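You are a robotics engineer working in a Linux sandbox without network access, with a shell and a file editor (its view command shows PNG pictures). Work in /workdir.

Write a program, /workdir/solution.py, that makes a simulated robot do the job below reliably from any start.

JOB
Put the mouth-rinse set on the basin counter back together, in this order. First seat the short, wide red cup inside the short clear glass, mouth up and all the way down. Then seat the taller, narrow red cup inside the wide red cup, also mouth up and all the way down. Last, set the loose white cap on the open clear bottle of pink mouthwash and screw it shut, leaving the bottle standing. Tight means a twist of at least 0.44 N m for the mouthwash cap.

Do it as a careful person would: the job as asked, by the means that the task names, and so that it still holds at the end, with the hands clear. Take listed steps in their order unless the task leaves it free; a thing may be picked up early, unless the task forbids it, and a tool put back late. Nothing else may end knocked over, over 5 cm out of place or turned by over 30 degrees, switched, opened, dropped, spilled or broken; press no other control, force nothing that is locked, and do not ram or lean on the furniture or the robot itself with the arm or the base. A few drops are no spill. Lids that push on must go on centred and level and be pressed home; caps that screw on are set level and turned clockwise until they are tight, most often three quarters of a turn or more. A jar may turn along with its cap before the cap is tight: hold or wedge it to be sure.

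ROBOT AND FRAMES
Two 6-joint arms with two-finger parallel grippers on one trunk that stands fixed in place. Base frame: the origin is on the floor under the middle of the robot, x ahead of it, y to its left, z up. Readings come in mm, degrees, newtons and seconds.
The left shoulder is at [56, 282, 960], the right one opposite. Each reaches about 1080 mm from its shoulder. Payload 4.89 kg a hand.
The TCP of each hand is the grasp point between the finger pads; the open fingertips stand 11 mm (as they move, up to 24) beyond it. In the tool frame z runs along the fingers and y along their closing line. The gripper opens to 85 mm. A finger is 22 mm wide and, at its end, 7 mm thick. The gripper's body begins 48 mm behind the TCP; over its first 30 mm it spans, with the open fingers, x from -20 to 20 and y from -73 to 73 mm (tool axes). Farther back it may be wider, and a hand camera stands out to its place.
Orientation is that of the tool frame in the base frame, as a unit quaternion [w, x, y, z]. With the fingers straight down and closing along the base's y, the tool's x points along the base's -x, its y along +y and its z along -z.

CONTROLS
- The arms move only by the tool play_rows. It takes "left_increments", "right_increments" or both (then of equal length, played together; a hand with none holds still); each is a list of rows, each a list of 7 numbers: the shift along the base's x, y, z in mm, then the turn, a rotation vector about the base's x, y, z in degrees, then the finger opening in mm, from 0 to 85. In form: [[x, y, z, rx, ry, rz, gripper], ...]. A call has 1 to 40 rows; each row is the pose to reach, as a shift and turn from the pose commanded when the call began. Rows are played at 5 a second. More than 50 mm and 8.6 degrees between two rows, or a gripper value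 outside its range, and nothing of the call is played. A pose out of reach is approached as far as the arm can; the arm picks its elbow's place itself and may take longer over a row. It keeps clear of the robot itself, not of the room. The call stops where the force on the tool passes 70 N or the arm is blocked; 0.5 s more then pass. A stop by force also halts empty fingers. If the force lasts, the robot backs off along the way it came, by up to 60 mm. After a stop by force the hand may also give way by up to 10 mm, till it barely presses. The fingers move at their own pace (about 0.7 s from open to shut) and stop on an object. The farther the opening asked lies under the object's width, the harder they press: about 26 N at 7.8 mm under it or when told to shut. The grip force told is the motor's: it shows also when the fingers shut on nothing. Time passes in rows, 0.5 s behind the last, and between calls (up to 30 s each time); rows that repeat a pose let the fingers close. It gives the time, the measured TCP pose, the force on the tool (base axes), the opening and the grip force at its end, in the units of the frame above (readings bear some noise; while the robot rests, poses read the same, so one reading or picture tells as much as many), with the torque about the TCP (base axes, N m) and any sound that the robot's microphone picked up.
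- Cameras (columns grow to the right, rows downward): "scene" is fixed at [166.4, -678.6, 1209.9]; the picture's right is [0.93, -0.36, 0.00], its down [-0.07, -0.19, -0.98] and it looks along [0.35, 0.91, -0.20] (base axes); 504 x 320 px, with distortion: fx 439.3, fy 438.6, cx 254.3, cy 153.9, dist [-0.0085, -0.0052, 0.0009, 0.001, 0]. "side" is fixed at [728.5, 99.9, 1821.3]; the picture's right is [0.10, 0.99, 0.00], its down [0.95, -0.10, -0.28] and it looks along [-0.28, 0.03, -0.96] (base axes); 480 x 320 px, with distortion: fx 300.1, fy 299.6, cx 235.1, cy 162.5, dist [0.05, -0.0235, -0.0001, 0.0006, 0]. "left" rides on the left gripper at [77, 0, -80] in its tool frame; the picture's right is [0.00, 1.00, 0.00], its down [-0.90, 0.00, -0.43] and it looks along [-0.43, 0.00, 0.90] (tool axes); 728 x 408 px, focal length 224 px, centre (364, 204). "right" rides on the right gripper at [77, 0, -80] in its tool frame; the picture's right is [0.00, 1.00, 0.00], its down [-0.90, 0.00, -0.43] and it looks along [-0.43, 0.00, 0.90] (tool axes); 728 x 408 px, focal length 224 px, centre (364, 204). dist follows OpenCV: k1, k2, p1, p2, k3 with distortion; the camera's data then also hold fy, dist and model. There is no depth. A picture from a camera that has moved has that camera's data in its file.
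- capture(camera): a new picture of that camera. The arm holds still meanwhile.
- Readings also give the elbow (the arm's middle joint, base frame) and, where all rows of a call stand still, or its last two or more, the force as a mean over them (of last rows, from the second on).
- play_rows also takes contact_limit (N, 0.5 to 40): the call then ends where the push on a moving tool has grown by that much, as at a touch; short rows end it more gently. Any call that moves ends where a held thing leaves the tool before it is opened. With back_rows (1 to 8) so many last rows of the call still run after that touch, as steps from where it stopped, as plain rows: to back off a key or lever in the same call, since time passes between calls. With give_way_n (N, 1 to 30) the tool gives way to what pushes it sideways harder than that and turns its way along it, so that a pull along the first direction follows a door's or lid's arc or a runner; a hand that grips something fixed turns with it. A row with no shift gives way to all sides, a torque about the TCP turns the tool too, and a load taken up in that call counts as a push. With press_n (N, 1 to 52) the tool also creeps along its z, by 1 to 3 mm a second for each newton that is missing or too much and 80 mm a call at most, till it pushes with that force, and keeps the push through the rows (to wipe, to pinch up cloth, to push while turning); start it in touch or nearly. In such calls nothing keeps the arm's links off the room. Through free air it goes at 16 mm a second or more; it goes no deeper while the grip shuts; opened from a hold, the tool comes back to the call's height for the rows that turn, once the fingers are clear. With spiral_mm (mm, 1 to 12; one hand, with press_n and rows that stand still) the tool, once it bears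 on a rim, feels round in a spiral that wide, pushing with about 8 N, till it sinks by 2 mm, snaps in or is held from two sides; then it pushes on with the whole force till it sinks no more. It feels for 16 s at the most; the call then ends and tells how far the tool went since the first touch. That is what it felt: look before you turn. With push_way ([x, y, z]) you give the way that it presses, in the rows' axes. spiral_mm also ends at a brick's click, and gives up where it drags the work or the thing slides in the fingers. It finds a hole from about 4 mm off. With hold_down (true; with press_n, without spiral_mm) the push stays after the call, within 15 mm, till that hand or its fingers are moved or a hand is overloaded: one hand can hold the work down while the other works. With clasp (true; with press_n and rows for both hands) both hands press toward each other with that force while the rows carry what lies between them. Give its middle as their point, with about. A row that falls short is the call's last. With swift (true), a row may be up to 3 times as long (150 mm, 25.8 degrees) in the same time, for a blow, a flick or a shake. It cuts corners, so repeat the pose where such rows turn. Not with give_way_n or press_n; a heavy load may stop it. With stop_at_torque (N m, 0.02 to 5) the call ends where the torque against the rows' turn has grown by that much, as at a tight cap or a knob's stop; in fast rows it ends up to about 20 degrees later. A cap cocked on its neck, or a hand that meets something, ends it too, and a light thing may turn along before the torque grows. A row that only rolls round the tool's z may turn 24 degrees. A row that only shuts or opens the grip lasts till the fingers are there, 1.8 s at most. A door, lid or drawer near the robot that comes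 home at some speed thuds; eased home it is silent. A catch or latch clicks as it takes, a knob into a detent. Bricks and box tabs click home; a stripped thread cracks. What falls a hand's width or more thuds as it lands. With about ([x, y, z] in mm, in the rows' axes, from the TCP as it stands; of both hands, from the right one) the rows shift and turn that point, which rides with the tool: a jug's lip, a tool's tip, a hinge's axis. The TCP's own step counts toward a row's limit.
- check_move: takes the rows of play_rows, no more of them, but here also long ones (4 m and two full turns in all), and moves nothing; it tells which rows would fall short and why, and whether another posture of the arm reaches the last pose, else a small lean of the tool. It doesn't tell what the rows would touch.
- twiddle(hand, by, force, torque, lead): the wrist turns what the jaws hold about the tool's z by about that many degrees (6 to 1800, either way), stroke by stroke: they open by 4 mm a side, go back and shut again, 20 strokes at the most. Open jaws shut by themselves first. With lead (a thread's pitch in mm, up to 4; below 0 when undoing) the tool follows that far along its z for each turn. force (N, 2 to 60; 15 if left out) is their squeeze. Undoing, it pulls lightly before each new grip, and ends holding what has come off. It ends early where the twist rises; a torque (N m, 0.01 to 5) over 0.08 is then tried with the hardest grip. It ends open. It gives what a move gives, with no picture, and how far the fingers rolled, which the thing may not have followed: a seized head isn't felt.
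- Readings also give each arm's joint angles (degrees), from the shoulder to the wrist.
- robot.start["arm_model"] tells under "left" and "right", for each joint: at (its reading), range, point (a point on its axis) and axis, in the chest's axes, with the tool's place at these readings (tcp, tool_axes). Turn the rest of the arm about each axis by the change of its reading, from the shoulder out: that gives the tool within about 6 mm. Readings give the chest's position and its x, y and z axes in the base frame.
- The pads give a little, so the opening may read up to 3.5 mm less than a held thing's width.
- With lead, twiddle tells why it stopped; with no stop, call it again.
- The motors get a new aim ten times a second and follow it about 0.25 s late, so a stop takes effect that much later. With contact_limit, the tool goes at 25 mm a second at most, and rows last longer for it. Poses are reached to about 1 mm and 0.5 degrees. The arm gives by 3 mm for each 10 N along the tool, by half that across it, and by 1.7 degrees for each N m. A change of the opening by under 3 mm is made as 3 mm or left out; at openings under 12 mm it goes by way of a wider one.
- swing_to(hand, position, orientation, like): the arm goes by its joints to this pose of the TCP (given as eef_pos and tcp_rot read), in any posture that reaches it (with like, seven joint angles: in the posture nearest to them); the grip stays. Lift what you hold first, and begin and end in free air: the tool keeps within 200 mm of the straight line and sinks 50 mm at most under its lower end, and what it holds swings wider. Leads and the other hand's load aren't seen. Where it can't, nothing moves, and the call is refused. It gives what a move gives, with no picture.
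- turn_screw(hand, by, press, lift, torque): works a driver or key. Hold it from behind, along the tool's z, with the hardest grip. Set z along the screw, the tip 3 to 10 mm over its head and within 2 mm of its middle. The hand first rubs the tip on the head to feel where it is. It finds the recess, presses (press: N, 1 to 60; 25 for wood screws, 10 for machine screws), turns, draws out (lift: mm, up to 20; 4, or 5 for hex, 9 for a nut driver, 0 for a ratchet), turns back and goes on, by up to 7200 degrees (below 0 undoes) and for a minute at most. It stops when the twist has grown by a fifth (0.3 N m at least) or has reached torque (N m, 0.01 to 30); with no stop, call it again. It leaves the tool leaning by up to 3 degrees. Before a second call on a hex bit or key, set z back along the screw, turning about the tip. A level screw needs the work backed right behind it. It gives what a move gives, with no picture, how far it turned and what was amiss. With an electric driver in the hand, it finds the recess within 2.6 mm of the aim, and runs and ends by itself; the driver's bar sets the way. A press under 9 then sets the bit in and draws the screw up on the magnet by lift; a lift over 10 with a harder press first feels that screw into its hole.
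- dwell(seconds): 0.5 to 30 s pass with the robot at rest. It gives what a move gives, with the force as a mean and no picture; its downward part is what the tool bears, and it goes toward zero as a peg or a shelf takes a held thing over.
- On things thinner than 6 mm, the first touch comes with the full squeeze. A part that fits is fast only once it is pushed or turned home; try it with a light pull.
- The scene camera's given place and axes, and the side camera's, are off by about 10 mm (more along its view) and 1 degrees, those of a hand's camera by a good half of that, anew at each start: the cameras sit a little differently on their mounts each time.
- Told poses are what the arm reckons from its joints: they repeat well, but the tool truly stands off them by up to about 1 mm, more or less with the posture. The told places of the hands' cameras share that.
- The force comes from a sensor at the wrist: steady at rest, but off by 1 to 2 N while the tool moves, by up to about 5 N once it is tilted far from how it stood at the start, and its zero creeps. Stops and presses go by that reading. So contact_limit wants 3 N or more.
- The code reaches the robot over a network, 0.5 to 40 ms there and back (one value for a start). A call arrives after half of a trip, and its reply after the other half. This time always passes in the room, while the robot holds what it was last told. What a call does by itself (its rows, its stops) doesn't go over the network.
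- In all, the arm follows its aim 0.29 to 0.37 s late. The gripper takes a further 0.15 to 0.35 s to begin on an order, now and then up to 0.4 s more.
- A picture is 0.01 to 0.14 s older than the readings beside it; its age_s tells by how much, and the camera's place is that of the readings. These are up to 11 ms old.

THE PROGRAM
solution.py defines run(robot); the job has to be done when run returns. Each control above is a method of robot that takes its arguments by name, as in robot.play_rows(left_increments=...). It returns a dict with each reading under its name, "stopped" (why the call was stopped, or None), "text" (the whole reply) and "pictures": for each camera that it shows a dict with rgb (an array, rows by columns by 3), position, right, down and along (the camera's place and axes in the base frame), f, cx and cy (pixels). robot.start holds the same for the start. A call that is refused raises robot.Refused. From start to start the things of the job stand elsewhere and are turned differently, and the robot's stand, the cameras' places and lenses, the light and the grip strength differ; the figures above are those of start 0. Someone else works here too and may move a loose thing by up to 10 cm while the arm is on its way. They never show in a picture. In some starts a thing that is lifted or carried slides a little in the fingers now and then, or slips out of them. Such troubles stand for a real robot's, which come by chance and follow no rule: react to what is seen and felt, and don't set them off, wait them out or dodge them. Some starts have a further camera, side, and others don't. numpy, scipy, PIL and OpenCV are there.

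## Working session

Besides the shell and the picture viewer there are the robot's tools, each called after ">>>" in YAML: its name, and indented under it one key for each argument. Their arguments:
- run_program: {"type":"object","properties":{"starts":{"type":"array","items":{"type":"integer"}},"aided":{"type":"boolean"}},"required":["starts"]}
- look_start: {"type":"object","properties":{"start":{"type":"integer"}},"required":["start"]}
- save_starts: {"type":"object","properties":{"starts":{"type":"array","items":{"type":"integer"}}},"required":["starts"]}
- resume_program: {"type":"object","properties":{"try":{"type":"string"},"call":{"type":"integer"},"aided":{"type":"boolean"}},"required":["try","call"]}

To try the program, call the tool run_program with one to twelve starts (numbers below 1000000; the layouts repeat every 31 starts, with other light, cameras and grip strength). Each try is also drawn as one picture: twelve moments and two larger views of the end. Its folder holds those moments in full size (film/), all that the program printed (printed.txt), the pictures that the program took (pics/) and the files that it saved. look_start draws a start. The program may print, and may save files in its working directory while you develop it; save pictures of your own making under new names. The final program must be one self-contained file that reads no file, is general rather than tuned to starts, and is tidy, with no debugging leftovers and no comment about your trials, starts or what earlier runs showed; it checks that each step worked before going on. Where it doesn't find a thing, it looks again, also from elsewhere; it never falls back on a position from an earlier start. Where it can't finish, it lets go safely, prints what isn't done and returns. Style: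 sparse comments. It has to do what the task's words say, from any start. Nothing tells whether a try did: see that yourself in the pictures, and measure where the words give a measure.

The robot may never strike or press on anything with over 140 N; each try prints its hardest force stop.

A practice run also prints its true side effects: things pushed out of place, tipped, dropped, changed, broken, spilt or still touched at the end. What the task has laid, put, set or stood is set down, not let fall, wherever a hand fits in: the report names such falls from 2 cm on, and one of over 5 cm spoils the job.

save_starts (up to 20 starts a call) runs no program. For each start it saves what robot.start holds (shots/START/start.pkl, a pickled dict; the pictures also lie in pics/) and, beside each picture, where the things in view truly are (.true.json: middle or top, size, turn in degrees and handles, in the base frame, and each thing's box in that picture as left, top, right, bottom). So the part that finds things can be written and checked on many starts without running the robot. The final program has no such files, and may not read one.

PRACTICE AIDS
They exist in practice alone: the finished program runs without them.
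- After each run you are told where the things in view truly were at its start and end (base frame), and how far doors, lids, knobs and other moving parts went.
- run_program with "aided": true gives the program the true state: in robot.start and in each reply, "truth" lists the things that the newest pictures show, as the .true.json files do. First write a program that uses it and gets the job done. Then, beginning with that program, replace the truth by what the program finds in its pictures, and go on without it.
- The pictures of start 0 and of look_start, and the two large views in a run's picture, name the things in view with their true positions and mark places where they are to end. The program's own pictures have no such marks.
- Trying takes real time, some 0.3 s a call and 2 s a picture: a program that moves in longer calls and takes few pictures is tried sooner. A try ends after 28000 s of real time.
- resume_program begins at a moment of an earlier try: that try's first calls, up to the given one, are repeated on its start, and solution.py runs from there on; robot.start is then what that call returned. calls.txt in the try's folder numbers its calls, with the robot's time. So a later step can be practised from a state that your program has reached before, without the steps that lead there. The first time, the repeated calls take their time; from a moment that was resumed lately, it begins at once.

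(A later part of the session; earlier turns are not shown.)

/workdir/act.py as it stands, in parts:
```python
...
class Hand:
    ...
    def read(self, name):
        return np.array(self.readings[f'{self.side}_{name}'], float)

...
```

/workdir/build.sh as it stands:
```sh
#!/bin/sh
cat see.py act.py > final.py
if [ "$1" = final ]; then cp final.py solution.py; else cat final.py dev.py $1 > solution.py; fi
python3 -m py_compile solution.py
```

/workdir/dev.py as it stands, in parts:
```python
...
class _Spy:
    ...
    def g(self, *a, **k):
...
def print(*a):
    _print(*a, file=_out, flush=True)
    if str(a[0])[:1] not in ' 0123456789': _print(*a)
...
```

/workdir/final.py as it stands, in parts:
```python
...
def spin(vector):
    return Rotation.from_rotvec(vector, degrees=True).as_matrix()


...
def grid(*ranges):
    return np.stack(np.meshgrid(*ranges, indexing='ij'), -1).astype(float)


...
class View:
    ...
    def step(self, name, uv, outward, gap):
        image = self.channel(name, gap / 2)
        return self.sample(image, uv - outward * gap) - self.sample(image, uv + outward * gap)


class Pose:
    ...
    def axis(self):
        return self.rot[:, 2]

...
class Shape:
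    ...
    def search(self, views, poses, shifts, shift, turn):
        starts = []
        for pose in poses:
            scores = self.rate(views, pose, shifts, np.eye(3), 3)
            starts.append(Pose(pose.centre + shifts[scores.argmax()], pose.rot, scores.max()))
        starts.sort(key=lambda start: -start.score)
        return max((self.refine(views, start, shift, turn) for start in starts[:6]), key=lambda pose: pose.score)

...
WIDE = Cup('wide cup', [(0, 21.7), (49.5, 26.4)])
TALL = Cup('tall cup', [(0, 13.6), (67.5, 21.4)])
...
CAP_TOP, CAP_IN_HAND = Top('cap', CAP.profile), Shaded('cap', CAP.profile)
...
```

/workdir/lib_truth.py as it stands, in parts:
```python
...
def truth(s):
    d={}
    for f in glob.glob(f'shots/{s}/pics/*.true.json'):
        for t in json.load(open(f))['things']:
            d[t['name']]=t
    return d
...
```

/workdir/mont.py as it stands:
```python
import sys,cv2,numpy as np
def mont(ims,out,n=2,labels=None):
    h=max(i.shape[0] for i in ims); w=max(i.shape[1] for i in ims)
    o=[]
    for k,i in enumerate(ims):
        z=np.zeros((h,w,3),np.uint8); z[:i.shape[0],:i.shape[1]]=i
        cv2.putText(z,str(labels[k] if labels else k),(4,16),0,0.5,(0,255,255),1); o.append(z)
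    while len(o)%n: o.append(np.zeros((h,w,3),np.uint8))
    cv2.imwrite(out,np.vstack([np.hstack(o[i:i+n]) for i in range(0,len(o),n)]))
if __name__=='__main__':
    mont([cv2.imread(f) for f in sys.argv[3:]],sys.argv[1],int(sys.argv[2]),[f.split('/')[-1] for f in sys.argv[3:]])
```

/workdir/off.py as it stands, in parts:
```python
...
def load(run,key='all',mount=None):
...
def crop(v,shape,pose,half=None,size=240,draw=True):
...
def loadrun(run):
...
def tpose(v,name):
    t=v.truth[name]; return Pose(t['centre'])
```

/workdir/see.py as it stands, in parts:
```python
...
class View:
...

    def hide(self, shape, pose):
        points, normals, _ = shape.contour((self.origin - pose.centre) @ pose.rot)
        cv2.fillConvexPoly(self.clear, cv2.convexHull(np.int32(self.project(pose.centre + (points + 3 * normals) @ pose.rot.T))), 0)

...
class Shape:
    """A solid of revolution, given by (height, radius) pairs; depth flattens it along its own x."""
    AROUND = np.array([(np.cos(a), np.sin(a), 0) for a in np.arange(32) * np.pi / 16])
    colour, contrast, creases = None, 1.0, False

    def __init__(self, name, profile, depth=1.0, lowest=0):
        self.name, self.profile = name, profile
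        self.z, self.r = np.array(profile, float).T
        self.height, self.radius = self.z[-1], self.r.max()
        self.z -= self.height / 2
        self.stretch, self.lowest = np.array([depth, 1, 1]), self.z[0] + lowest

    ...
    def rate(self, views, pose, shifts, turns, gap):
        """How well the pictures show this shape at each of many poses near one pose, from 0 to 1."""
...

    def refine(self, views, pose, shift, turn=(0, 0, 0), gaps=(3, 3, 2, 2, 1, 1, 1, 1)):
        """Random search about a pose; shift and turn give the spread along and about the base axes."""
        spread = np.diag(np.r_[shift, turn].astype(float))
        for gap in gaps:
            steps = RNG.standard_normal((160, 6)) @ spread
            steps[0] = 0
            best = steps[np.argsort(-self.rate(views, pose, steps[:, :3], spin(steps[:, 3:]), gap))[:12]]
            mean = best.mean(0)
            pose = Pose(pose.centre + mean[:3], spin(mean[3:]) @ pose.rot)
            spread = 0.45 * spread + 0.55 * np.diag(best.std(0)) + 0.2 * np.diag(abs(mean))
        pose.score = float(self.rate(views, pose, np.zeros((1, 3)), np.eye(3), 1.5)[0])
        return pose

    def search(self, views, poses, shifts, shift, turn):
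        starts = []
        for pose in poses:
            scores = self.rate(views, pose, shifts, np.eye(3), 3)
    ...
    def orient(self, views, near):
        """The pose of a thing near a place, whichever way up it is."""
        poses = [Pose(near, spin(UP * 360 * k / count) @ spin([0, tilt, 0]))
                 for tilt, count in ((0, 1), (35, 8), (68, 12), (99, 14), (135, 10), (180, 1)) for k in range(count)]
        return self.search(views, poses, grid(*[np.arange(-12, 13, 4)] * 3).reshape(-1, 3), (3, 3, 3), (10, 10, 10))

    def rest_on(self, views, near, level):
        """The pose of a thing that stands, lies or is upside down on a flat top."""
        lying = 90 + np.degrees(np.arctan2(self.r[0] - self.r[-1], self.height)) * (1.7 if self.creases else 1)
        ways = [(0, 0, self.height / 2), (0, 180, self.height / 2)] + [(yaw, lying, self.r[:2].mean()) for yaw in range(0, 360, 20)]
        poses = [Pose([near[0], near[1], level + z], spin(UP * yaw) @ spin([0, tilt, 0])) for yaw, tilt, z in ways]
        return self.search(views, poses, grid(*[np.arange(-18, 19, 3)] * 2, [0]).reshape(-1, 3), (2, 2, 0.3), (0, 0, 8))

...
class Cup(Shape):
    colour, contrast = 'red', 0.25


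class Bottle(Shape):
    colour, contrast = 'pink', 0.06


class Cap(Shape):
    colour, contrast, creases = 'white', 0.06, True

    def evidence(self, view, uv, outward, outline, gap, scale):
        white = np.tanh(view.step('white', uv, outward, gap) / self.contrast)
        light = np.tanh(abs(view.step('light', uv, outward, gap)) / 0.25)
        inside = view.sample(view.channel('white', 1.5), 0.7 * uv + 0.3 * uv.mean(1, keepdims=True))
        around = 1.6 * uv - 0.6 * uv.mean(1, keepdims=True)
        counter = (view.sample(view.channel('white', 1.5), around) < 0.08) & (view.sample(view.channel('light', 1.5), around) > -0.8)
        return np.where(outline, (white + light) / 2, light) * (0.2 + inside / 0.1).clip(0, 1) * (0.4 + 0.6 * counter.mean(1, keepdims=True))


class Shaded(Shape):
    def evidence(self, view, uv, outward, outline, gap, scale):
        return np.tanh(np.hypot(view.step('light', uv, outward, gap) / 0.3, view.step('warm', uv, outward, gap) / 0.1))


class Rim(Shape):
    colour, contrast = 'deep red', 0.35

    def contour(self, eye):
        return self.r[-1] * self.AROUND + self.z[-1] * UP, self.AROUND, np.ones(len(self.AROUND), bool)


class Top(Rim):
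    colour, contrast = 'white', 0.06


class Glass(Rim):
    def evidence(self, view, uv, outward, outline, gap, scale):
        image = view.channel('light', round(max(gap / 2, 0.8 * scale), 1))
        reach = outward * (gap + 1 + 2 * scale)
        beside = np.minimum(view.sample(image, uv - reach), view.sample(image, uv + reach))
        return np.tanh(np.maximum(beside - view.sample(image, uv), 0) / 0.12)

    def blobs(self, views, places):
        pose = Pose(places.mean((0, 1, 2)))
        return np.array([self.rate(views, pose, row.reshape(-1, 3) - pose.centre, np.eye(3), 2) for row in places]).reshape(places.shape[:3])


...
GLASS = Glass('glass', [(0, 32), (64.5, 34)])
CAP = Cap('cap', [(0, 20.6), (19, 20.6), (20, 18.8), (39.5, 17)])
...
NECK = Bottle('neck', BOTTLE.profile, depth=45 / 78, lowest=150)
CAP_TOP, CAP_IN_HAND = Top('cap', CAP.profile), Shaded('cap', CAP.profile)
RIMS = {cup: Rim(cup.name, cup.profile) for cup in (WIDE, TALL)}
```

>>> resume_program:
  try: "runs/018_start0"
  call: 94
  aided: true

```text
start 0: the program ran to its end; ended at 154 s after 16 calls; force stops 0; side effects: mouthwash/cap is still touched; picture: runs/019_start0/film.png
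truly, at the start (base frame, mm): wide rinse cup middle [457.0, 0.0, 849.0], turned -113.0 degrees; cup glass top [669.0, 32.0, 829.0], turned -151.0 degrees; tall rinse cup middle [370.0, -20.0, 858.0], turned 135.0 degrees; rinse cup top [457.0, 0.0, 828.0], turned -113.0 degrees; mouthwash bottle middle [780.0, 21.0, 922.0], turned -90.0 degrees; foam soap pump middle [823.0, -165.0, 980.0], slid to -0.0 (shut 0.0, open 7.0); foam soap pump collar middle [826.0, -162.0, 949.0], turned -90.0 degrees; short glass middle [669.0, 32.0, 857.0], turned -151.0 degrees; mouthwash cap middle [400.0, 150.0, 844.0], turned -90.0 degrees; foam soap dispenser middle [826.0, -162.0, 883.0], turned -90.0 degrees; sprayer head middle [417.0, 671.0, 1083.0], turned -128.0 degrees; faucet lever middle [790.0, 325.0, 928.0], turned to -0.0 degrees (shut 0.0, open 28.0); face wash pump middle [833.0, 120.0, 1021.0], slid to -0.0 (shut 0.0, open 8.0); face wash pump collar middle [837.0, 119.0, 989.0], turned -18.0 degrees; bathroom cleaner trigger middle [434.0, 691.0, 1075.0], turned to -0.0 degrees (shut 0.0, open 20.0)
truly, at the end (base frame, mm): wide rinse cup middle [668.0, 31.0, 854.0], turned -113.0 degrees; cup glass top [668.0, 30.0, 829.0], turned -151.0 degrees; tall rinse cup middle [666.0, 32.0, 867.0], turned 134.0 degrees; rinse cup top [668.0, 31.0, 833.0], turned -113.0 degrees; mouthwash bottle middle [781.0, 21.0, 923.0], turned -90.0 degrees; mouthwash cap middle [781.0, 21.0, 1031.0], turned -62.0 degrees; face wash pump middle [833.0, 120.0, 1021.0], slid to -0.0 (shut 0.0, open 8.0); face wash pump collar middle [837.0, 119.0, 989.0], turned -18.0 degrees; face wash bottle middle [837.0, 119.0, 905.0], turned -18.0 degrees; foam soap pump middle [823.0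, -165.0, 980.0], slid to -0.0 (shut 0.0, open 7.0); foam soap pump collar middle [826.0, -162.0, 949.0], turned -90.0 degrees; short glass middle [668.0, 30.0, 857.0], turned -151.0 degrees; foam soap dispenser middle [826.0, -162.0, 883.0], turned -90.0 degrees; sprayer head middle [417.0, 671.0, 1083.0], turned -128.0 degrees; faucet lever middle [790.0, 325.0, 928.0], turned to -0.0 degrees (shut 0.0, open 28.0); towel ring top [296.0, 691.0, 1147.0], turned -90.0 degrees
truly, parts that move: foam soap pump slides from 0 (shut) to 7 (open) mm: -0 at the start, -0 to -0 on the way, -0 at the end; faucet lever turns from 0 (shut) to 28 (open) degrees: -0 at the start, -0 to -0 on the way, -0 at the end; face wash pump slides from 0 (shut) to 8 (open) mm: -0 at the start, -0 to -0 on the way, -0 at the end; bathroom cleaner trigger turns from 0 (shut) to 20 (open) degrees: -0 at the start, -0 to -0 on the way, -0 at the end; hand soap pump slides from 0 (shut) to 14 (open) mm: -0 at the start, -0 to -0 on the way, -0 at the end; faucet temperature swivel turns from -45 (shut) to 45 (open) degrees: -0 at the start, -0 to -0 on the way, -0 at the end
1, 20.2, 1055.2] [-0.3, -0.2, -0.1] 40.8 [('mouthwash bottle', [780.0, 21.0, 922.0], 0, -90.0), ('mouthwash cap', [781.0, 21.0, 1055.0], 0, -62.0)]
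None None None [('mouthwash bottle', [780.0, 21.0, 922.0], 0, -90.0), ('mouthwash cap', [781.0, 21.0, 1055.0], 0, -62.0)]
[780.0, 20.2, 1052.9] [-0.1, 0.1, 0.1] 40.8 [('mouthwash bottle', [780.0, 21.0, 922.0], 0, -90.0), ('mouthwash cap', [781.0, 21.0, 1053.0], 0, -62.0)]
[779.9, 20.1, 1050.8] [0.5, 0.3, 0.4] 40.8 [('mouthwash bottle', [780.0, 21.0, 922.0], 0, -90.0), ('mouthwash cap', [780.0, 21.0, 1050.0], 0, -62.0)]
[779.7, 20.0, 1049.0] [0.1, 0.3, 0.5] 40.8 [('mouthwash bottle', [780.0, 21.0, 922.0], 0, -90.0), ('mouthwash cap', [781.0, 21.0, 1048.0], 0, -62.0)]
[780.1, 20.1, 1046.8] [0.2, 0.6, 0.8] 40.8 [('mouthwash bottle', [780.0, 21.0, 922.0], 0, -90.0), ('mouthwash cap', [781.0, 21.0, 1046.0], 0, -62.0)]
[779.8, 20.0, 1044.8] [-0.2, 0.8, 0.3] 40.8 [('mouthwash bottle', [780.0, 21.0, 922.0], 0, -90.0), ('mouthwash cap', [781.0, 21.0, 1044.0], 0, -62.0)]
[780.0, 20.1, 1043.0] [-0.2, 0.8, 0.7] 40.8 [('mouthwash bottle', [780.0, 21.0, 922.0], 0, -90.0), ('mouthwash cap', [781.0, 21.0, 1042.0], 0, -62.0)]
[779.8, 20.2, 1041.6] [0.1, 0.6, 0.1] 40.8 [('mouthwash bottle', [780.0, 21.0, 922.0], 0, -90.0), ('mouthwash cap', [781.0, 21.0, 1041.0], 0, -62.0)]
[779.8, 20.2, 1039.9] [-0.2, 0.0, 0.4] 40.8 [('mouthwash bottle', [780.0, 21.0, 922.0], 0, -90.0), ('mouthwash cap', [781.0, 21.0, 1039.0], 0, -62.0)]
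[780.0, 20.2, 1037.6] [0.0, 0.6, 0.1] 40.8 [('mouthwash bottle', [780.0, 21.0, 922.0], 0, -90.0), ('mouthwash cap', [781.0, 21.0, 1037.0], 0, -62.0)]
[779.7, 20.2, 1035.2] [-0.1, 0.0, 0.2] 40.8 [('mouthwash bottle', [780.0, 21.0, 922.0], 0, -90.0), ('mouthwash cap', [780.0, 21.0, 1035.0], 0, -62.0)]
[779.9, 20.0, 1033.2] [-0.6, -0.1, 0.7] 40.8 [('mouthwash bottle', [780.0, 21.0, 923.0], 0, -90.0), ('mouthwash cap', [780.0, 21.0, 1033.0], 0, -62.0)]
[779.8, 20.0, 1031.5] [0.4, 0.3, -0.4] 40.8 [('mouthwash bottle', [781.0, 21.0, 923.0], 0, -90.0), ('mouthwash cap', [781.0, 21.0, 1031.0], 0, -62.0)]
[779.9, 19.9, 1031.5] [0.5, 0.0, 2.6] 40.8 [('mouthwash bottle', [781.0, 21.0, 923.0], 0, -90.0), ('mouthwash cap', [781.0, 21.0, 1031.0], 0, -62.0)]
[779.9, 19.8, 1031.5] [0.2, 0.0, 7.0] 40.8 [('mouthwash bottle', [781.0, 21.0, 923.0], 0, -90.0), ('mouthwash cap', [781.0, 21.0, 1031.0], 0, -62.0)]
None None None [('mouthwash bottle', [781.0, 21.0, 923.0], 0, -90.0), ('mouthwash cap', [781.0, 21.0, 1031.0], 0, -62.0)]
```

```bash
cd /workdir && ./build.sh && cat > t1.py <<'EOF'
from off import *
import glob
D=[]
for d in ['017_start1']+[g[5:] for g in sorted(glob.glob('runs/018_*'))]:
    V=loadrun(d); seq=[]
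    for i,v in enumerate(V):
        if v.tag.endswith(('nest','set_cap','follow_load')):
            best=min(('wide rinse cup','tall rinse cup','mouthwash cap'),key=lambda n:np.linalg.norm(v.truth[n]['centre']-v.tcp))
            t=v.truth[best]; inner=(t['centre']-v.tcp)@v.tool
            if np.linalg.norm(inner)>50: continue
            v.origin=(v.origin-v.tcp)@v.tool; v.axes=v.tool.T@v.axes
            D.append((d,i,best,inner,t['tilt'],v,not v.tag.endswith('follow_load')))
pickle.dump(D,open('inhand.pkl','wb'))
EOF
python3 t1.py; cat > t2.py <<'EOF'
from off import *
D=pickle.load(open('inhand.pkl','rb'))
ims=[]
for d,i,n,inner,tilt,v,first in D:
    sh={'wide rinse cup':WIDE,'tall rinse cup':TALL,'mouthwash cap':CAP_IN_HAND}[n]
    p0=Pose(inner*[1,0,1],v.tool.T)
    out=[]
    for shift,turn in (((2,0.5,2),(0,4,0)),((2,0.5,2),(0,0,0))):
        p=sh.search([v],[p0],grid(np.arange(-6,7,3),[0],np.arange(-9,10,3)).reshape(-1,3),shift,turn)
        out.append(f"{p.centre-inner} a{np.degrees(p.axis[0]-p0.axis[0]):5.1f} s{p.score:.2f}")
    print(d[4:],i,'F' if first else ' ',n[:4],tilt,*out)
    if len(ims)<18 and d[4:] in('start0','start14'): ims.append(crop(v,sh,p,size=300))
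mont(ims,'v/a.png',6)
EOF
python3 t2.py
```

```text
start1 20 F wide 0 [ 1.4 -0.8 -0.7] a  0.7 s0.71 [ 1.2 -0.8 -0.8] a  0.0 s0.71
start1 21   wide 0 [ 1.6 -0.4  0.4] a  1.2 s0.74 [ 1.4 -0.4  0.2] a  0.0 s0.74
start1 23   wide 1 [ 1.4 -0.6  0.3] a  0.6 s0.76 [ 1.2 -0.6  0.8] a  0.0 s0.75
start1 29 F tall 1 [ 2.8 -0.8 -2.6] a  1.0 s0.74 [ 2.2 -0.7 -1.8] a  0.0 s0.74
start1 30   tall 1 [ 2.6 -0.2 -1.7] a  1.1 s0.78 [ 1.9 -0.1 -1. ] a  0.0 s0.78
start1 32   tall 1 [ 2.7 -0.2 -2.6] a  1.8 s0.77 [ 1.4 -0.  -1.2] a  0.0 s0.76
start1 42 F mout 0 [-1.5 -0.5  2.1] a -4.6 s0.82 [-0.4 -0.5  1.5] a  0.0 s0.81
start1 43   mout 0 [-0.6 -0.3  1.7] a -3.3 s0.91 [ 0.2 -0.4  1.5] a  0.0 s0.91
start0 10 F wide 1 [ 1.1 -0.1 -0.5] a -3.1 s0.67 [ 1.9  0.1 -0.1] a  0.0 s0.68
start0 11   wide 1 [-2.4 -0.2  1.8] a -9.9 s0.73 [0.8 0.1 0.3] a  0.0 s0.73
start0 13   wide 1 [-3.1 -1.1  0.9] a-16.3 s0.75 [ 1.  -0.8 -0.3] a  0.0 s0.71
start0 19 F tall 0 [ 2.1 -0.4 -1.4] a  1.3 s0.71 [ 1.3 -0.3 -0.3] a  0.0 s0.69
start0 20   tall 0 [ 2.3  0.3 -1.4] a  1.7 s0.75 [1.  0.5 0.1] a  0.0 s0.71
start0 22   tall 0 [ 2.3 -0.7 -2. ] a  1.6 s0.78 [ 1.2 -0.6 -0.8] a  0.0 s0.78
start0 31 F mout 0 [-1.8 -0.   2.9] a -7.6 s0.79 [-0.  -0.1  1.6] a  0.0 s0.81
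start0 32   mout 1 [ 1.3 -0.4  0.6] a  1.4 s0.86 [ 0.8 -0.4  1. ] a  0.0 s0.86
start0 46 F mout 1 [-1.4 -0.2  2.4] a -2.7 s0.80 [-0.6 -0.2  1.8] a  0.0 s0.80
start0 60 F mout 1 [-2.7 -0.9  3.6] a-10.2 s0.81 [-0.3 -0.8  1.8] a  0.0 s0.80
start0 78 F mout 1 [-1.3 -0.6  2.4] a -4.7 s0.78 [-0.1 -0.7  1.6] a  0.0 s0.79
start0 79   mout 2 [ 1.9 -0.8 -0.8] a  0.3 s0.85 [ 1.6 -0.6 -0.4] a  0.0 s0.85
start14 10 F wide 0 [1.9 0.4 1.1] a  2.9 s0.75 [0.9 0.5 1.7] a  0.0 s0.73
start14 11   wide 1 [0.9 0.3 2. ] a  1.3 s0.77 [0.5 0.2 2. ] a  0.0 s0.77
start14 13   wide 1 [-2.   0.2  2.4] a -7.8 s0.80 [0.4 0.2 1.8] a  0.0 s0.77
start14 19 F tall 0 [ 3.3 -0.4 -0.6] a  2.6 s0.73 [ 1.6 -0.3  0.7] a  0.0 s0.72
start14 20   tall 0 [ 3.2  0.1 -0.9] a  3.3 s0.77 [1.  0.2 1.2] a  0.0 s0.76
start14 22   tall 0 [ 2.2 -0.3  0.6] a  2.8 s0.78 [ 0.4 -0.3  2. ] a  0.0 s0.79
start14 31 F mout 1 [ 0.1 -0.5  2.9] a -1.0 s0.81 [ 0.3 -0.5  2.8] a  0.0 s0.81
start14 32   mout 1 [ 0.6 -0.6  2.2] a -2.5 s0.90 [ 0.8 -0.6  2.2] a  0.0 s0.88
start17 21 F wide 2 [ 3.3 -0.7 -2.2] a  1.4 s0.72 [ 2.8 -0.6 -2. ] a  0.0 s0.71
start17 22   wide 2 [ 3.2 -0.4 -2.3] a  2.2 s0.72 [ 2.5 -0.3 -2.3] a  0.0 s0.70
start17 24   wide 2 [ 2.5 -0.7 -2.7] a  1.3 s0.80 [ 2.1 -0.7 -2.6] a  0.0 s0.80
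start17 30 F tall 0 [ 3.1 -1.1 -3.5] a  1.5 s0.77 [ 2.  -1.1 -2.3] a  0.0 s0.76
start17 31   tall 0 [ 2.7 -1.2 -3.1] a  2.3 s0.81 [ 1.  -1.3 -1. ] a  0.0 s0.80
start2 10 F wide 1 [ 1.8  0.2 -0.1] a  1.6 s0.80 [1.4 0.2 0. ] a  0.0 s0.80
start2 11   wide 1 [1.5 0.3 0.6] a  2.2 s0.83 [0.9 0.3 0.9] a  0.0 s0.82
start2 13   wide 1 [ 1.8  0.2 -0.1] a  4.3 s0.80 [0.3 0.4 0.5] a  0.0 s0.78
start2 19 F tall 0 [ 2.7 -0.3 -1.4] a  2.7 s0.80 [ 1.  -0.4 -0. ] a  0.0 s0.80
start2 20   tall 0 [2.3 0.2 0.2] a  2.0 s0.79 [0.9 0.2 1.5] a  0.0 s0.81
start2 22   tall 1 [ 3.   0.5 -1.5] a  3.3 s0.81 [0.6 0.5 1. ] a  0.0 s0.78
start2 32 F mout 1 [-2.3  0.1  3.5] a -6.8 s0.79 [-0.9  0.2  2.9] a  0.0 s0.77
start2 33   mout 1 [-1.2  0.7  2.3] a -4.0 s0.77 [-0.2  0.7  1.9] a  0.0 s0.77
start3 10 F wide 3 [ 1.5 -0.6  0.2] a -1.3 s0.69 [ 1.9 -0.6  0.1] a  0.0 s0.69
start3 11   wide 3 [ 0.9 -0.8  0.4] a -0.8 s0.73 [ 1.2 -0.8  0.3] a  0.0 s0.73
start3 13   wide 3 [-0.7 -0.4  0.8] a -8.2 s0.78 [ 1.7 -0.7  0.4] a  0.0 s0.75
start3 19 F tall 1 [ 3.8 -0.8 -2.6] a  2.7 s0.73 [ 2.  -0.8 -1. ] a  0.0 s0.72
start3 20   tall 1 [ 3.8 -0.6 -2.5] a  3.3 s0.76 [ 1.2 -0.4  0. ] a  0.0 s0.73
start3 22   tall 1 [ 3.3 -1.  -1.7] a  2.9 s0.76 [ 1.3 -0.9  0.1] a  0.0 s0.75
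start3 32 F mout 1 [-0.7 -1.4  2.4] a -2.1 s0.81 [-0.4 -1.4  2.3] a  0.0 s0.80
start3 33   mout 2 [ 1.6 -0.6  0.8] a  5.5 s0.85 [-0.1 -0.8  1.7] a  0.0 s0.84
start6 10 F wide 1 [ 0.8 -0.1 -1.6] a -1.5 s0.75 [ 1.  -0.2 -1.5] a  0.0 s0.75
start6 11   wide 1 [ 0.5 -0.1 -1. ] a -0.9 s0.77 [ 0.7 -0.2 -0.9] a  0.0 s0.77
start6 13   wide 3 [ 0.7 -0.6 -1.4] a  3.3 s0.81 [ 0.2 -0.4 -1.6] a  0.0 s0.77
start6 19 F tall 0 [ 1.7 -0.5 -2.9] a  1.0 s0.77 [ 1.4 -0.4 -2.3] a  0.0 s0.74
start6 20   tall 0 [ 0.9 -0.2 -1.8] a  0.9 s0.78 [ 0.5 -0.1 -1.4] a  0.0 s0.78
start6 22   tall 0 [ 1.7 -0.7 -2.2] a  1.1 s0.81 [ 1.1 -0.5 -1.5] a  0.0 s0.79
start6 31 F mout 1 [-1.3  0.5  1.3] a -3.3 s0.81 [-0.4  0.5  0.8] a  0.0 s0.80
start6 32   mout 0 [-0.8  0.2  0.2] a -2.7 s0.81 [-0.2  0.2 -0.1] a  0.0 s0.82
```

View /workdir/v/a.png

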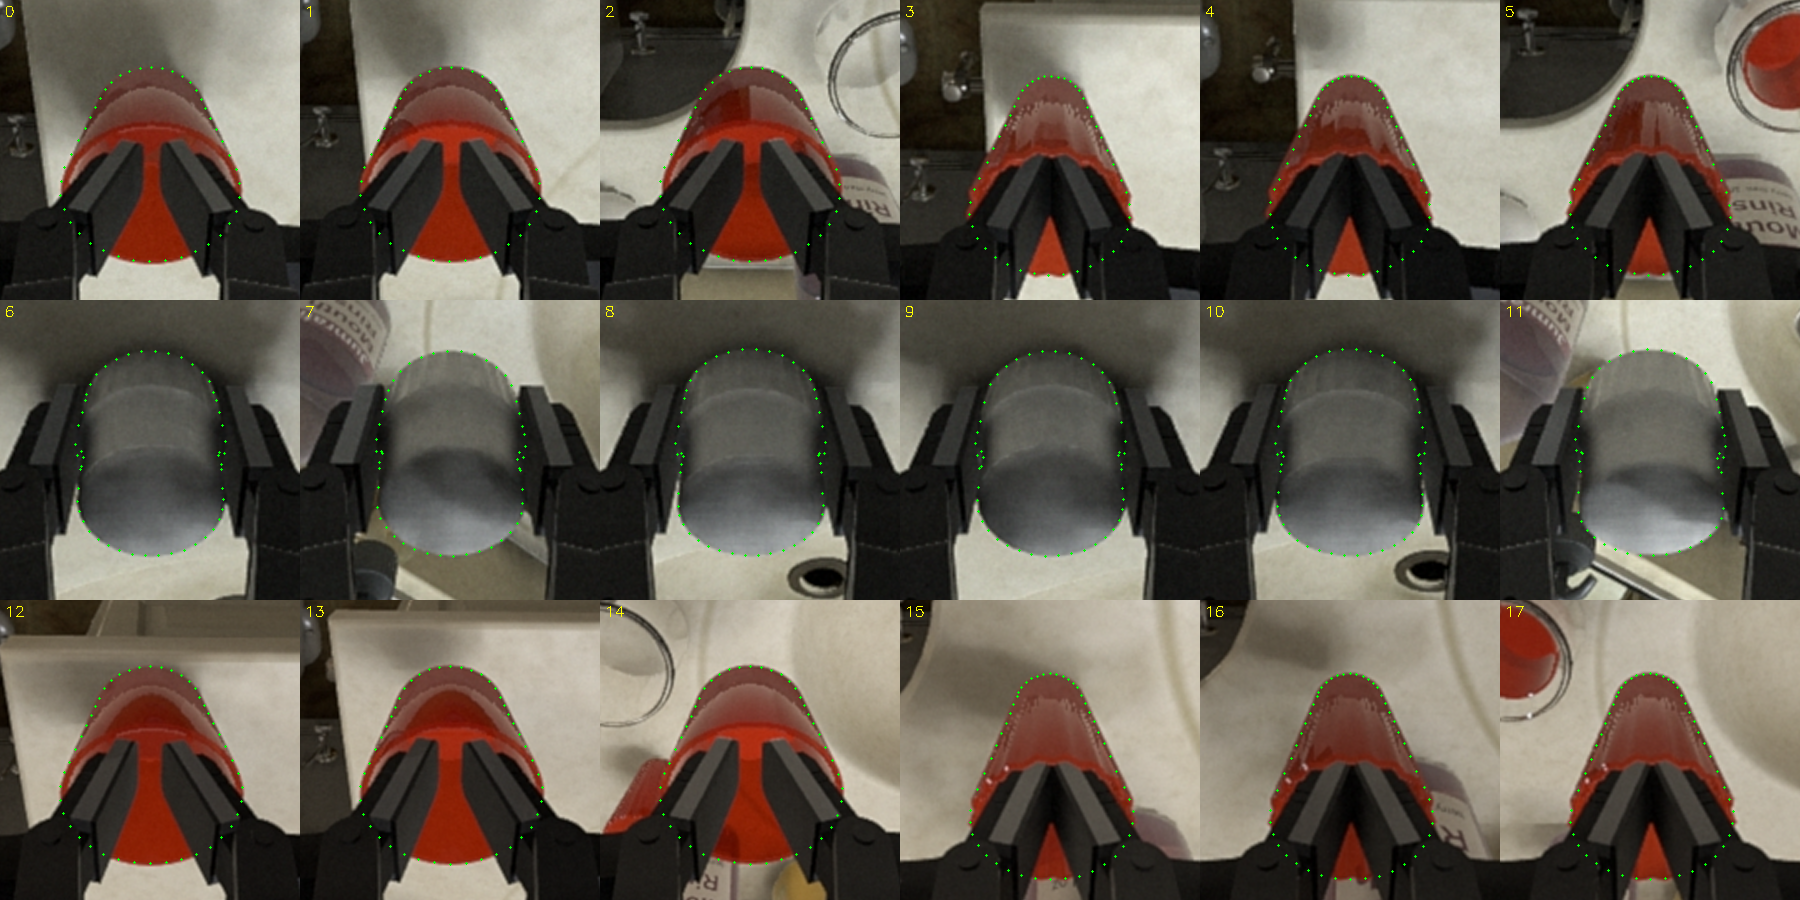

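```bash
cd /workdir && cat > t2.py <<'EOF'
from off import *
D=pickle.load(open('inhand.pkl','rb'))
class S2(Shaded):
    creases=True
    def evidence(self, view, uv, outward, outline, gap, scale):
        k=np.where(outline,1,2.5)
        return np.tanh(k*np.hypot(view.step('light', uv, outward, gap) / 0.3, view.step('warm', uv, outward, gap) / 0.1))
sh=S2('cap',CAP.profile)
ims=[]
for d,i,n,inner,tilt,v,first in D:
    if 'cap' not in n: continue
    p0=Pose(inner*[1,0,1],v.tool.T)
    out=[]
    ps=[Pose(p0.centre,spin([0,a,0])@p0.rot) for a in (-16,-8,0,8,16)]
    for poses,shift,turn in ((ps,(1.5,0.5,1.5),(0,4,0)),([p0],(2,0.5,2),(0,0,0))):
        p=sh.search([v],poses,grid(np.arange(-6,7,2),[0],np.arange(-8,10,2)).reshape(-1,3),shift,turn)
        out.append(f"{p.centre-inner} a{np.degrees(p.axis[0]-p0.axis[0]):5.1f} s{p.score:.2f}")
        if turn[1]: ims.append(crop(v,sh,p,size=300))
    print(d[4:],i,'F' if first else ' ',n[:4],tilt,*out)
mont(ims[:12],'v/a.png',6)
EOF
python3 t2.py
```

```text
start1 42 F mout 0 [-0.4 -0.6  1.4] a -1.4 s0.78 [-0.3 -0.6  1.5] a  0.0 s0.76
start1 43   mout 0 [ 0.3 -0.4  1.4] a -0.5 s0.89 [ 0.3 -0.4  1.3] a  0.0 s0.89
start0 31 F mout 0 [ 0.1 -0.1  1.4] a -0.2 s0.81 [ 0.1 -0.1  1.3] a  0.0 s0.81
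start0 32   mout 1 [ 0.6 -0.4  1.3] a -0.5 s0.84 [ 0.9 -0.3  0.9] a  0.0 s0.84
start0 46 F mout 1 [-0.5 -0.2  1.7] a  0.3 s0.81 [-0.5 -0.2  1.8] a  0.0 s0.81
start0 60 F mout 1 [-0.2 -0.9  1.9] a -1.1 s0.78 [-0.1 -0.9  1.7] a  0.0 s0.79
start0 78 F mout 1 [-0.2 -0.7  1.7] a -0.2 s0.79 [-0.1 -0.7  1.6] a  0.0 s0.79
start0 79   mout 2 [ 1.3 -0.6 -0.3] a -2.1 s0.84 [ 1.3 -0.7 -0.5] a  0.0 s0.81
start14 31 F mout 1 [ 0.2 -0.5  2.9] a -0.2 s0.83 [ 0.2 -0.5  2.8] a  0.0 s0.83
start14 32   mout 1 [ 0.5 -0.3  2.6] a -0.4 s0.87 [ 0.5 -0.3  2.5] a  0.0 s0.86
start2 32 F mout 1 [-1.   0.2  2.9] a  0.0 s0.78 [-1.   0.2  3. ] a  0.0 s0.78
start2 33   mout 1 [-0.7  0.7  2.1] a -2.0 s0.76 [-0.3  0.8  1.9] a  0.0 s0.75
start3 32 F mout 1 [10.7 -0.8 -6.2] a 23.4 s0.81 [-0.4 -1.4  2.3] a  0.0 s0.76
start3 33   mout 2 [-0.  -1.   1.5] a -0.4 s0.82 [-0.1 -0.7  1.7] a  0.0 s0.79
start6 31 F mout 1 [-0.5  0.4  0.8] a -0.1 s0.78 [-0.5  0.3  0.8] a  0.0 s0.78
start6 32   mout 0 [-0.3  0.2 -0.3] a -1.4 s0.81 [-0.1  0.1 -0.2] a  0.0 s0.81
```

```bash
cd /workdir && cp act.py act_v1.py && cp see.py see_v1.py && python3 - <<'EOF'
s=open('see.py').read()
s=s.replace('''class Shaded(Shape):
    def evidence(self, view, uv, outward, outline, gap, scale):
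        return np.tanh(np.hypot(view.step('light', uv, outward, gap) / 0.3, view.step('warm', uv, outward, gap) / 0.1))
''','''class ShadedCap(Shape):
    creases, enough = True, 0.55

    def evidence(self, view, uv, outward, outline, gap, scale):
        edge = np.hypot(view.step('light', uv, outward, gap) / 0.3, view.step('warm', uv, outward, gap) / 0.1)
        return np.tanh(edge * np.where(outline, 1, 2.5))
''')
s=s.replace("Shaded('cap'","ShadedCap('cap'")
s=s.replace("colour, contrast, creases = None, 1.0, False","colour, contrast, creases, enough = None, 1.0, False, 0.5")
s=s.replace("colour, contrast = 'red', 0.25","colour, contrast, enough = 'red', 0.25, 0.53")
s=s.replace("colour, contrast = 'pink', 0.06","colour, contrast, enough = 'pink', 0.06, 0.36")
s=s.replace("colour, contrast, creases = 'white', 0.06, True","colour, contrast, creases, enough = 'white', 0.06, True, 0.38")
s=s.replace("colour, contrast = 'deep red', 0.35","colour, contrast, enough = 'deep red', 0.35, 0.38")
s=s.replace("colour, contrast = 'white', 0.06\n","colour, contrast, enough = 'white', 0.06, 0.5\n")
s=s.replace("class Glass(Rim):\n","class Glass(Rim):\n    enough = 0.4\n\n")
s=s.replace('''    def hide(self''','''    def ride_with(self, tcp, tool):
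        """From now on, places are meant in the tool's frame."""
        self.origin, self.axes = (self.origin - tcp) @ tool, tool.T @ self.axes

    def hide(self''')
s=s.replace('''        pose.score = float(self.rate(views, pose, np.zeros((1, 3)), np.eye(3), 1.5)[0])
        return pose

    def search(self, views, poses, shifts, shift, turn):
        starts = []
''','''        pose.score = self.score(views, pose)
        return pose

    def search(self, views, poses, reach, pace, shift, turn=(0, 0, 0)):
        """Tries each pose over a grid of shifts, then refines the best ones."""
        shifts = grid(*[np.arange(-r, r + 1, pace) for r in reach]).reshape(-1, 3)
        starts = []
''')
s=s.replace('''    def refine(self''','''    def score(self, views, pose):
        return float(self.rate(views, pose, np.zeros((1, 3)), np.eye(3), 1.5)[0])

    def refine(self''')
s=s.replace("self.search(views, poses, grid(*[np.arange(-12, 13, 4)] * 3).reshape(-1, 3), (3, 3, 3), (10, 10, 10))","self.search(views, poses, (12, 12, 12), 4, (3, 3, 3), (10, 10, 10))")
s=s.replace("self.search(views, poses, grid(*[np.arange(-18, 19, 3)] * 2, [0]).reshape(-1, 3), (2, 2, 0.3), (0, 0, 8))","self.search(views, poses, (18, 18, 0), 3, (2, 2, 0), (0, 0, 8))")
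open('see.py','w').write(s)
EOF
cat > t1.py <<'EOF'
from off import *
import glob
for d in ['017_start1']+[g[5:] for g in sorted(glob.glob('runs/018_*'))]:
    V=loadrun(d); out=[]
    for i,v in enumerate(V):
        if v.tag=='nest/in_place':
            t=tpose(v,'short glass'); t.centre[2]=856.3
            for n,sh in (('wide rinse cup',WIDE),('tall rinse cup',TALL)):
                q=tpose(v,n)
                if np.linalg.norm(q.centre-v.tcp)<50: v.hide(sh,q)
            p=GLASS.search([v],[t],(12,12,0),3,(2,2,0)); f=GLASS.search([v],[Pose(t.centre+[0,-60,0])],(12,12,0),3,(2,2,0))
            out.append(f'{p.centre[:2]-t.centre[:2]} {p.score:.2f}/{f.score:.2f}')
    S=[v for v in V if v.tag.endswith('seated')]
    for k in (0,3):
        if S[k:k+3]:
            t=tpose(S[k],'short glass'); t.centre[2]=856.3
            p=GLASS.search(S[k:k+3],[t],(12,12,0),3,(2,2,0)); out.append(f'S {p.centre[:2]-t.centre[:2]} {p.score:.2f}')
    L=pickle.load(open(f'runs/{d}/log.pkl','rb'))
    print(d,*out,'grip',max(e[3]['right_grip_force'] for e in L),max(e[3]['left_grip_force'] for e in L))
EOF
python3 t1.py
```

```text
017_start1 [-1.1 -0.2] 0.96/0.12 [-0.8 -0.1] 0.87/0.14 S [-0.8 -0.7] 0.85 S [-0.7 -1.2] 0.66 grip 35.9 36.0
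018_start0 [0.1 0.2] 0.95/0.26 [-0.3  0.1] 0.84/0.19 S [-0.5  0.3] 0.66 S [-0.6 -0.6] 0.51 grip 26.1 25.6
018_start14 [-1.6  0.1] 0.55/0.22 [-1.7  0.4] 0.52/0.25 S [-1.4 -0.6] 0.58 S [-0.7  0.5] 0.41 grip 37.7 37.8
018_start17 [-1.8 -1. ] 0.56/0.13 [-1.6 -0.4] 0.51/0.18 S [-0.8 -0.5] 0.61 grip 22.9 0.2
018_start2 [-0.5 -0.2] 0.84/0.22 [-1.2 -0.5] 0.79/0.18 S [-1.3  0.1] 0.76 S [-1.3 -0.1] 0.57 grip 42.9 42.8
018_start3 [-0.4 -1.6] 0.95/0.24 [-0.8 -2. ] 0.83/0.13 S [-0.7 -1.5] 0.79 S [-0.5 -1.9] 0.54 grip 30.1 29.9
018_start6 [0.3 0. ] 0.61/0.17 [-0.4  1.3] 0.59/0.24 S [-0.2 -0.7] 0.69 S [-0.2 -0.6] 0.50 grip 35.7 0.1
```

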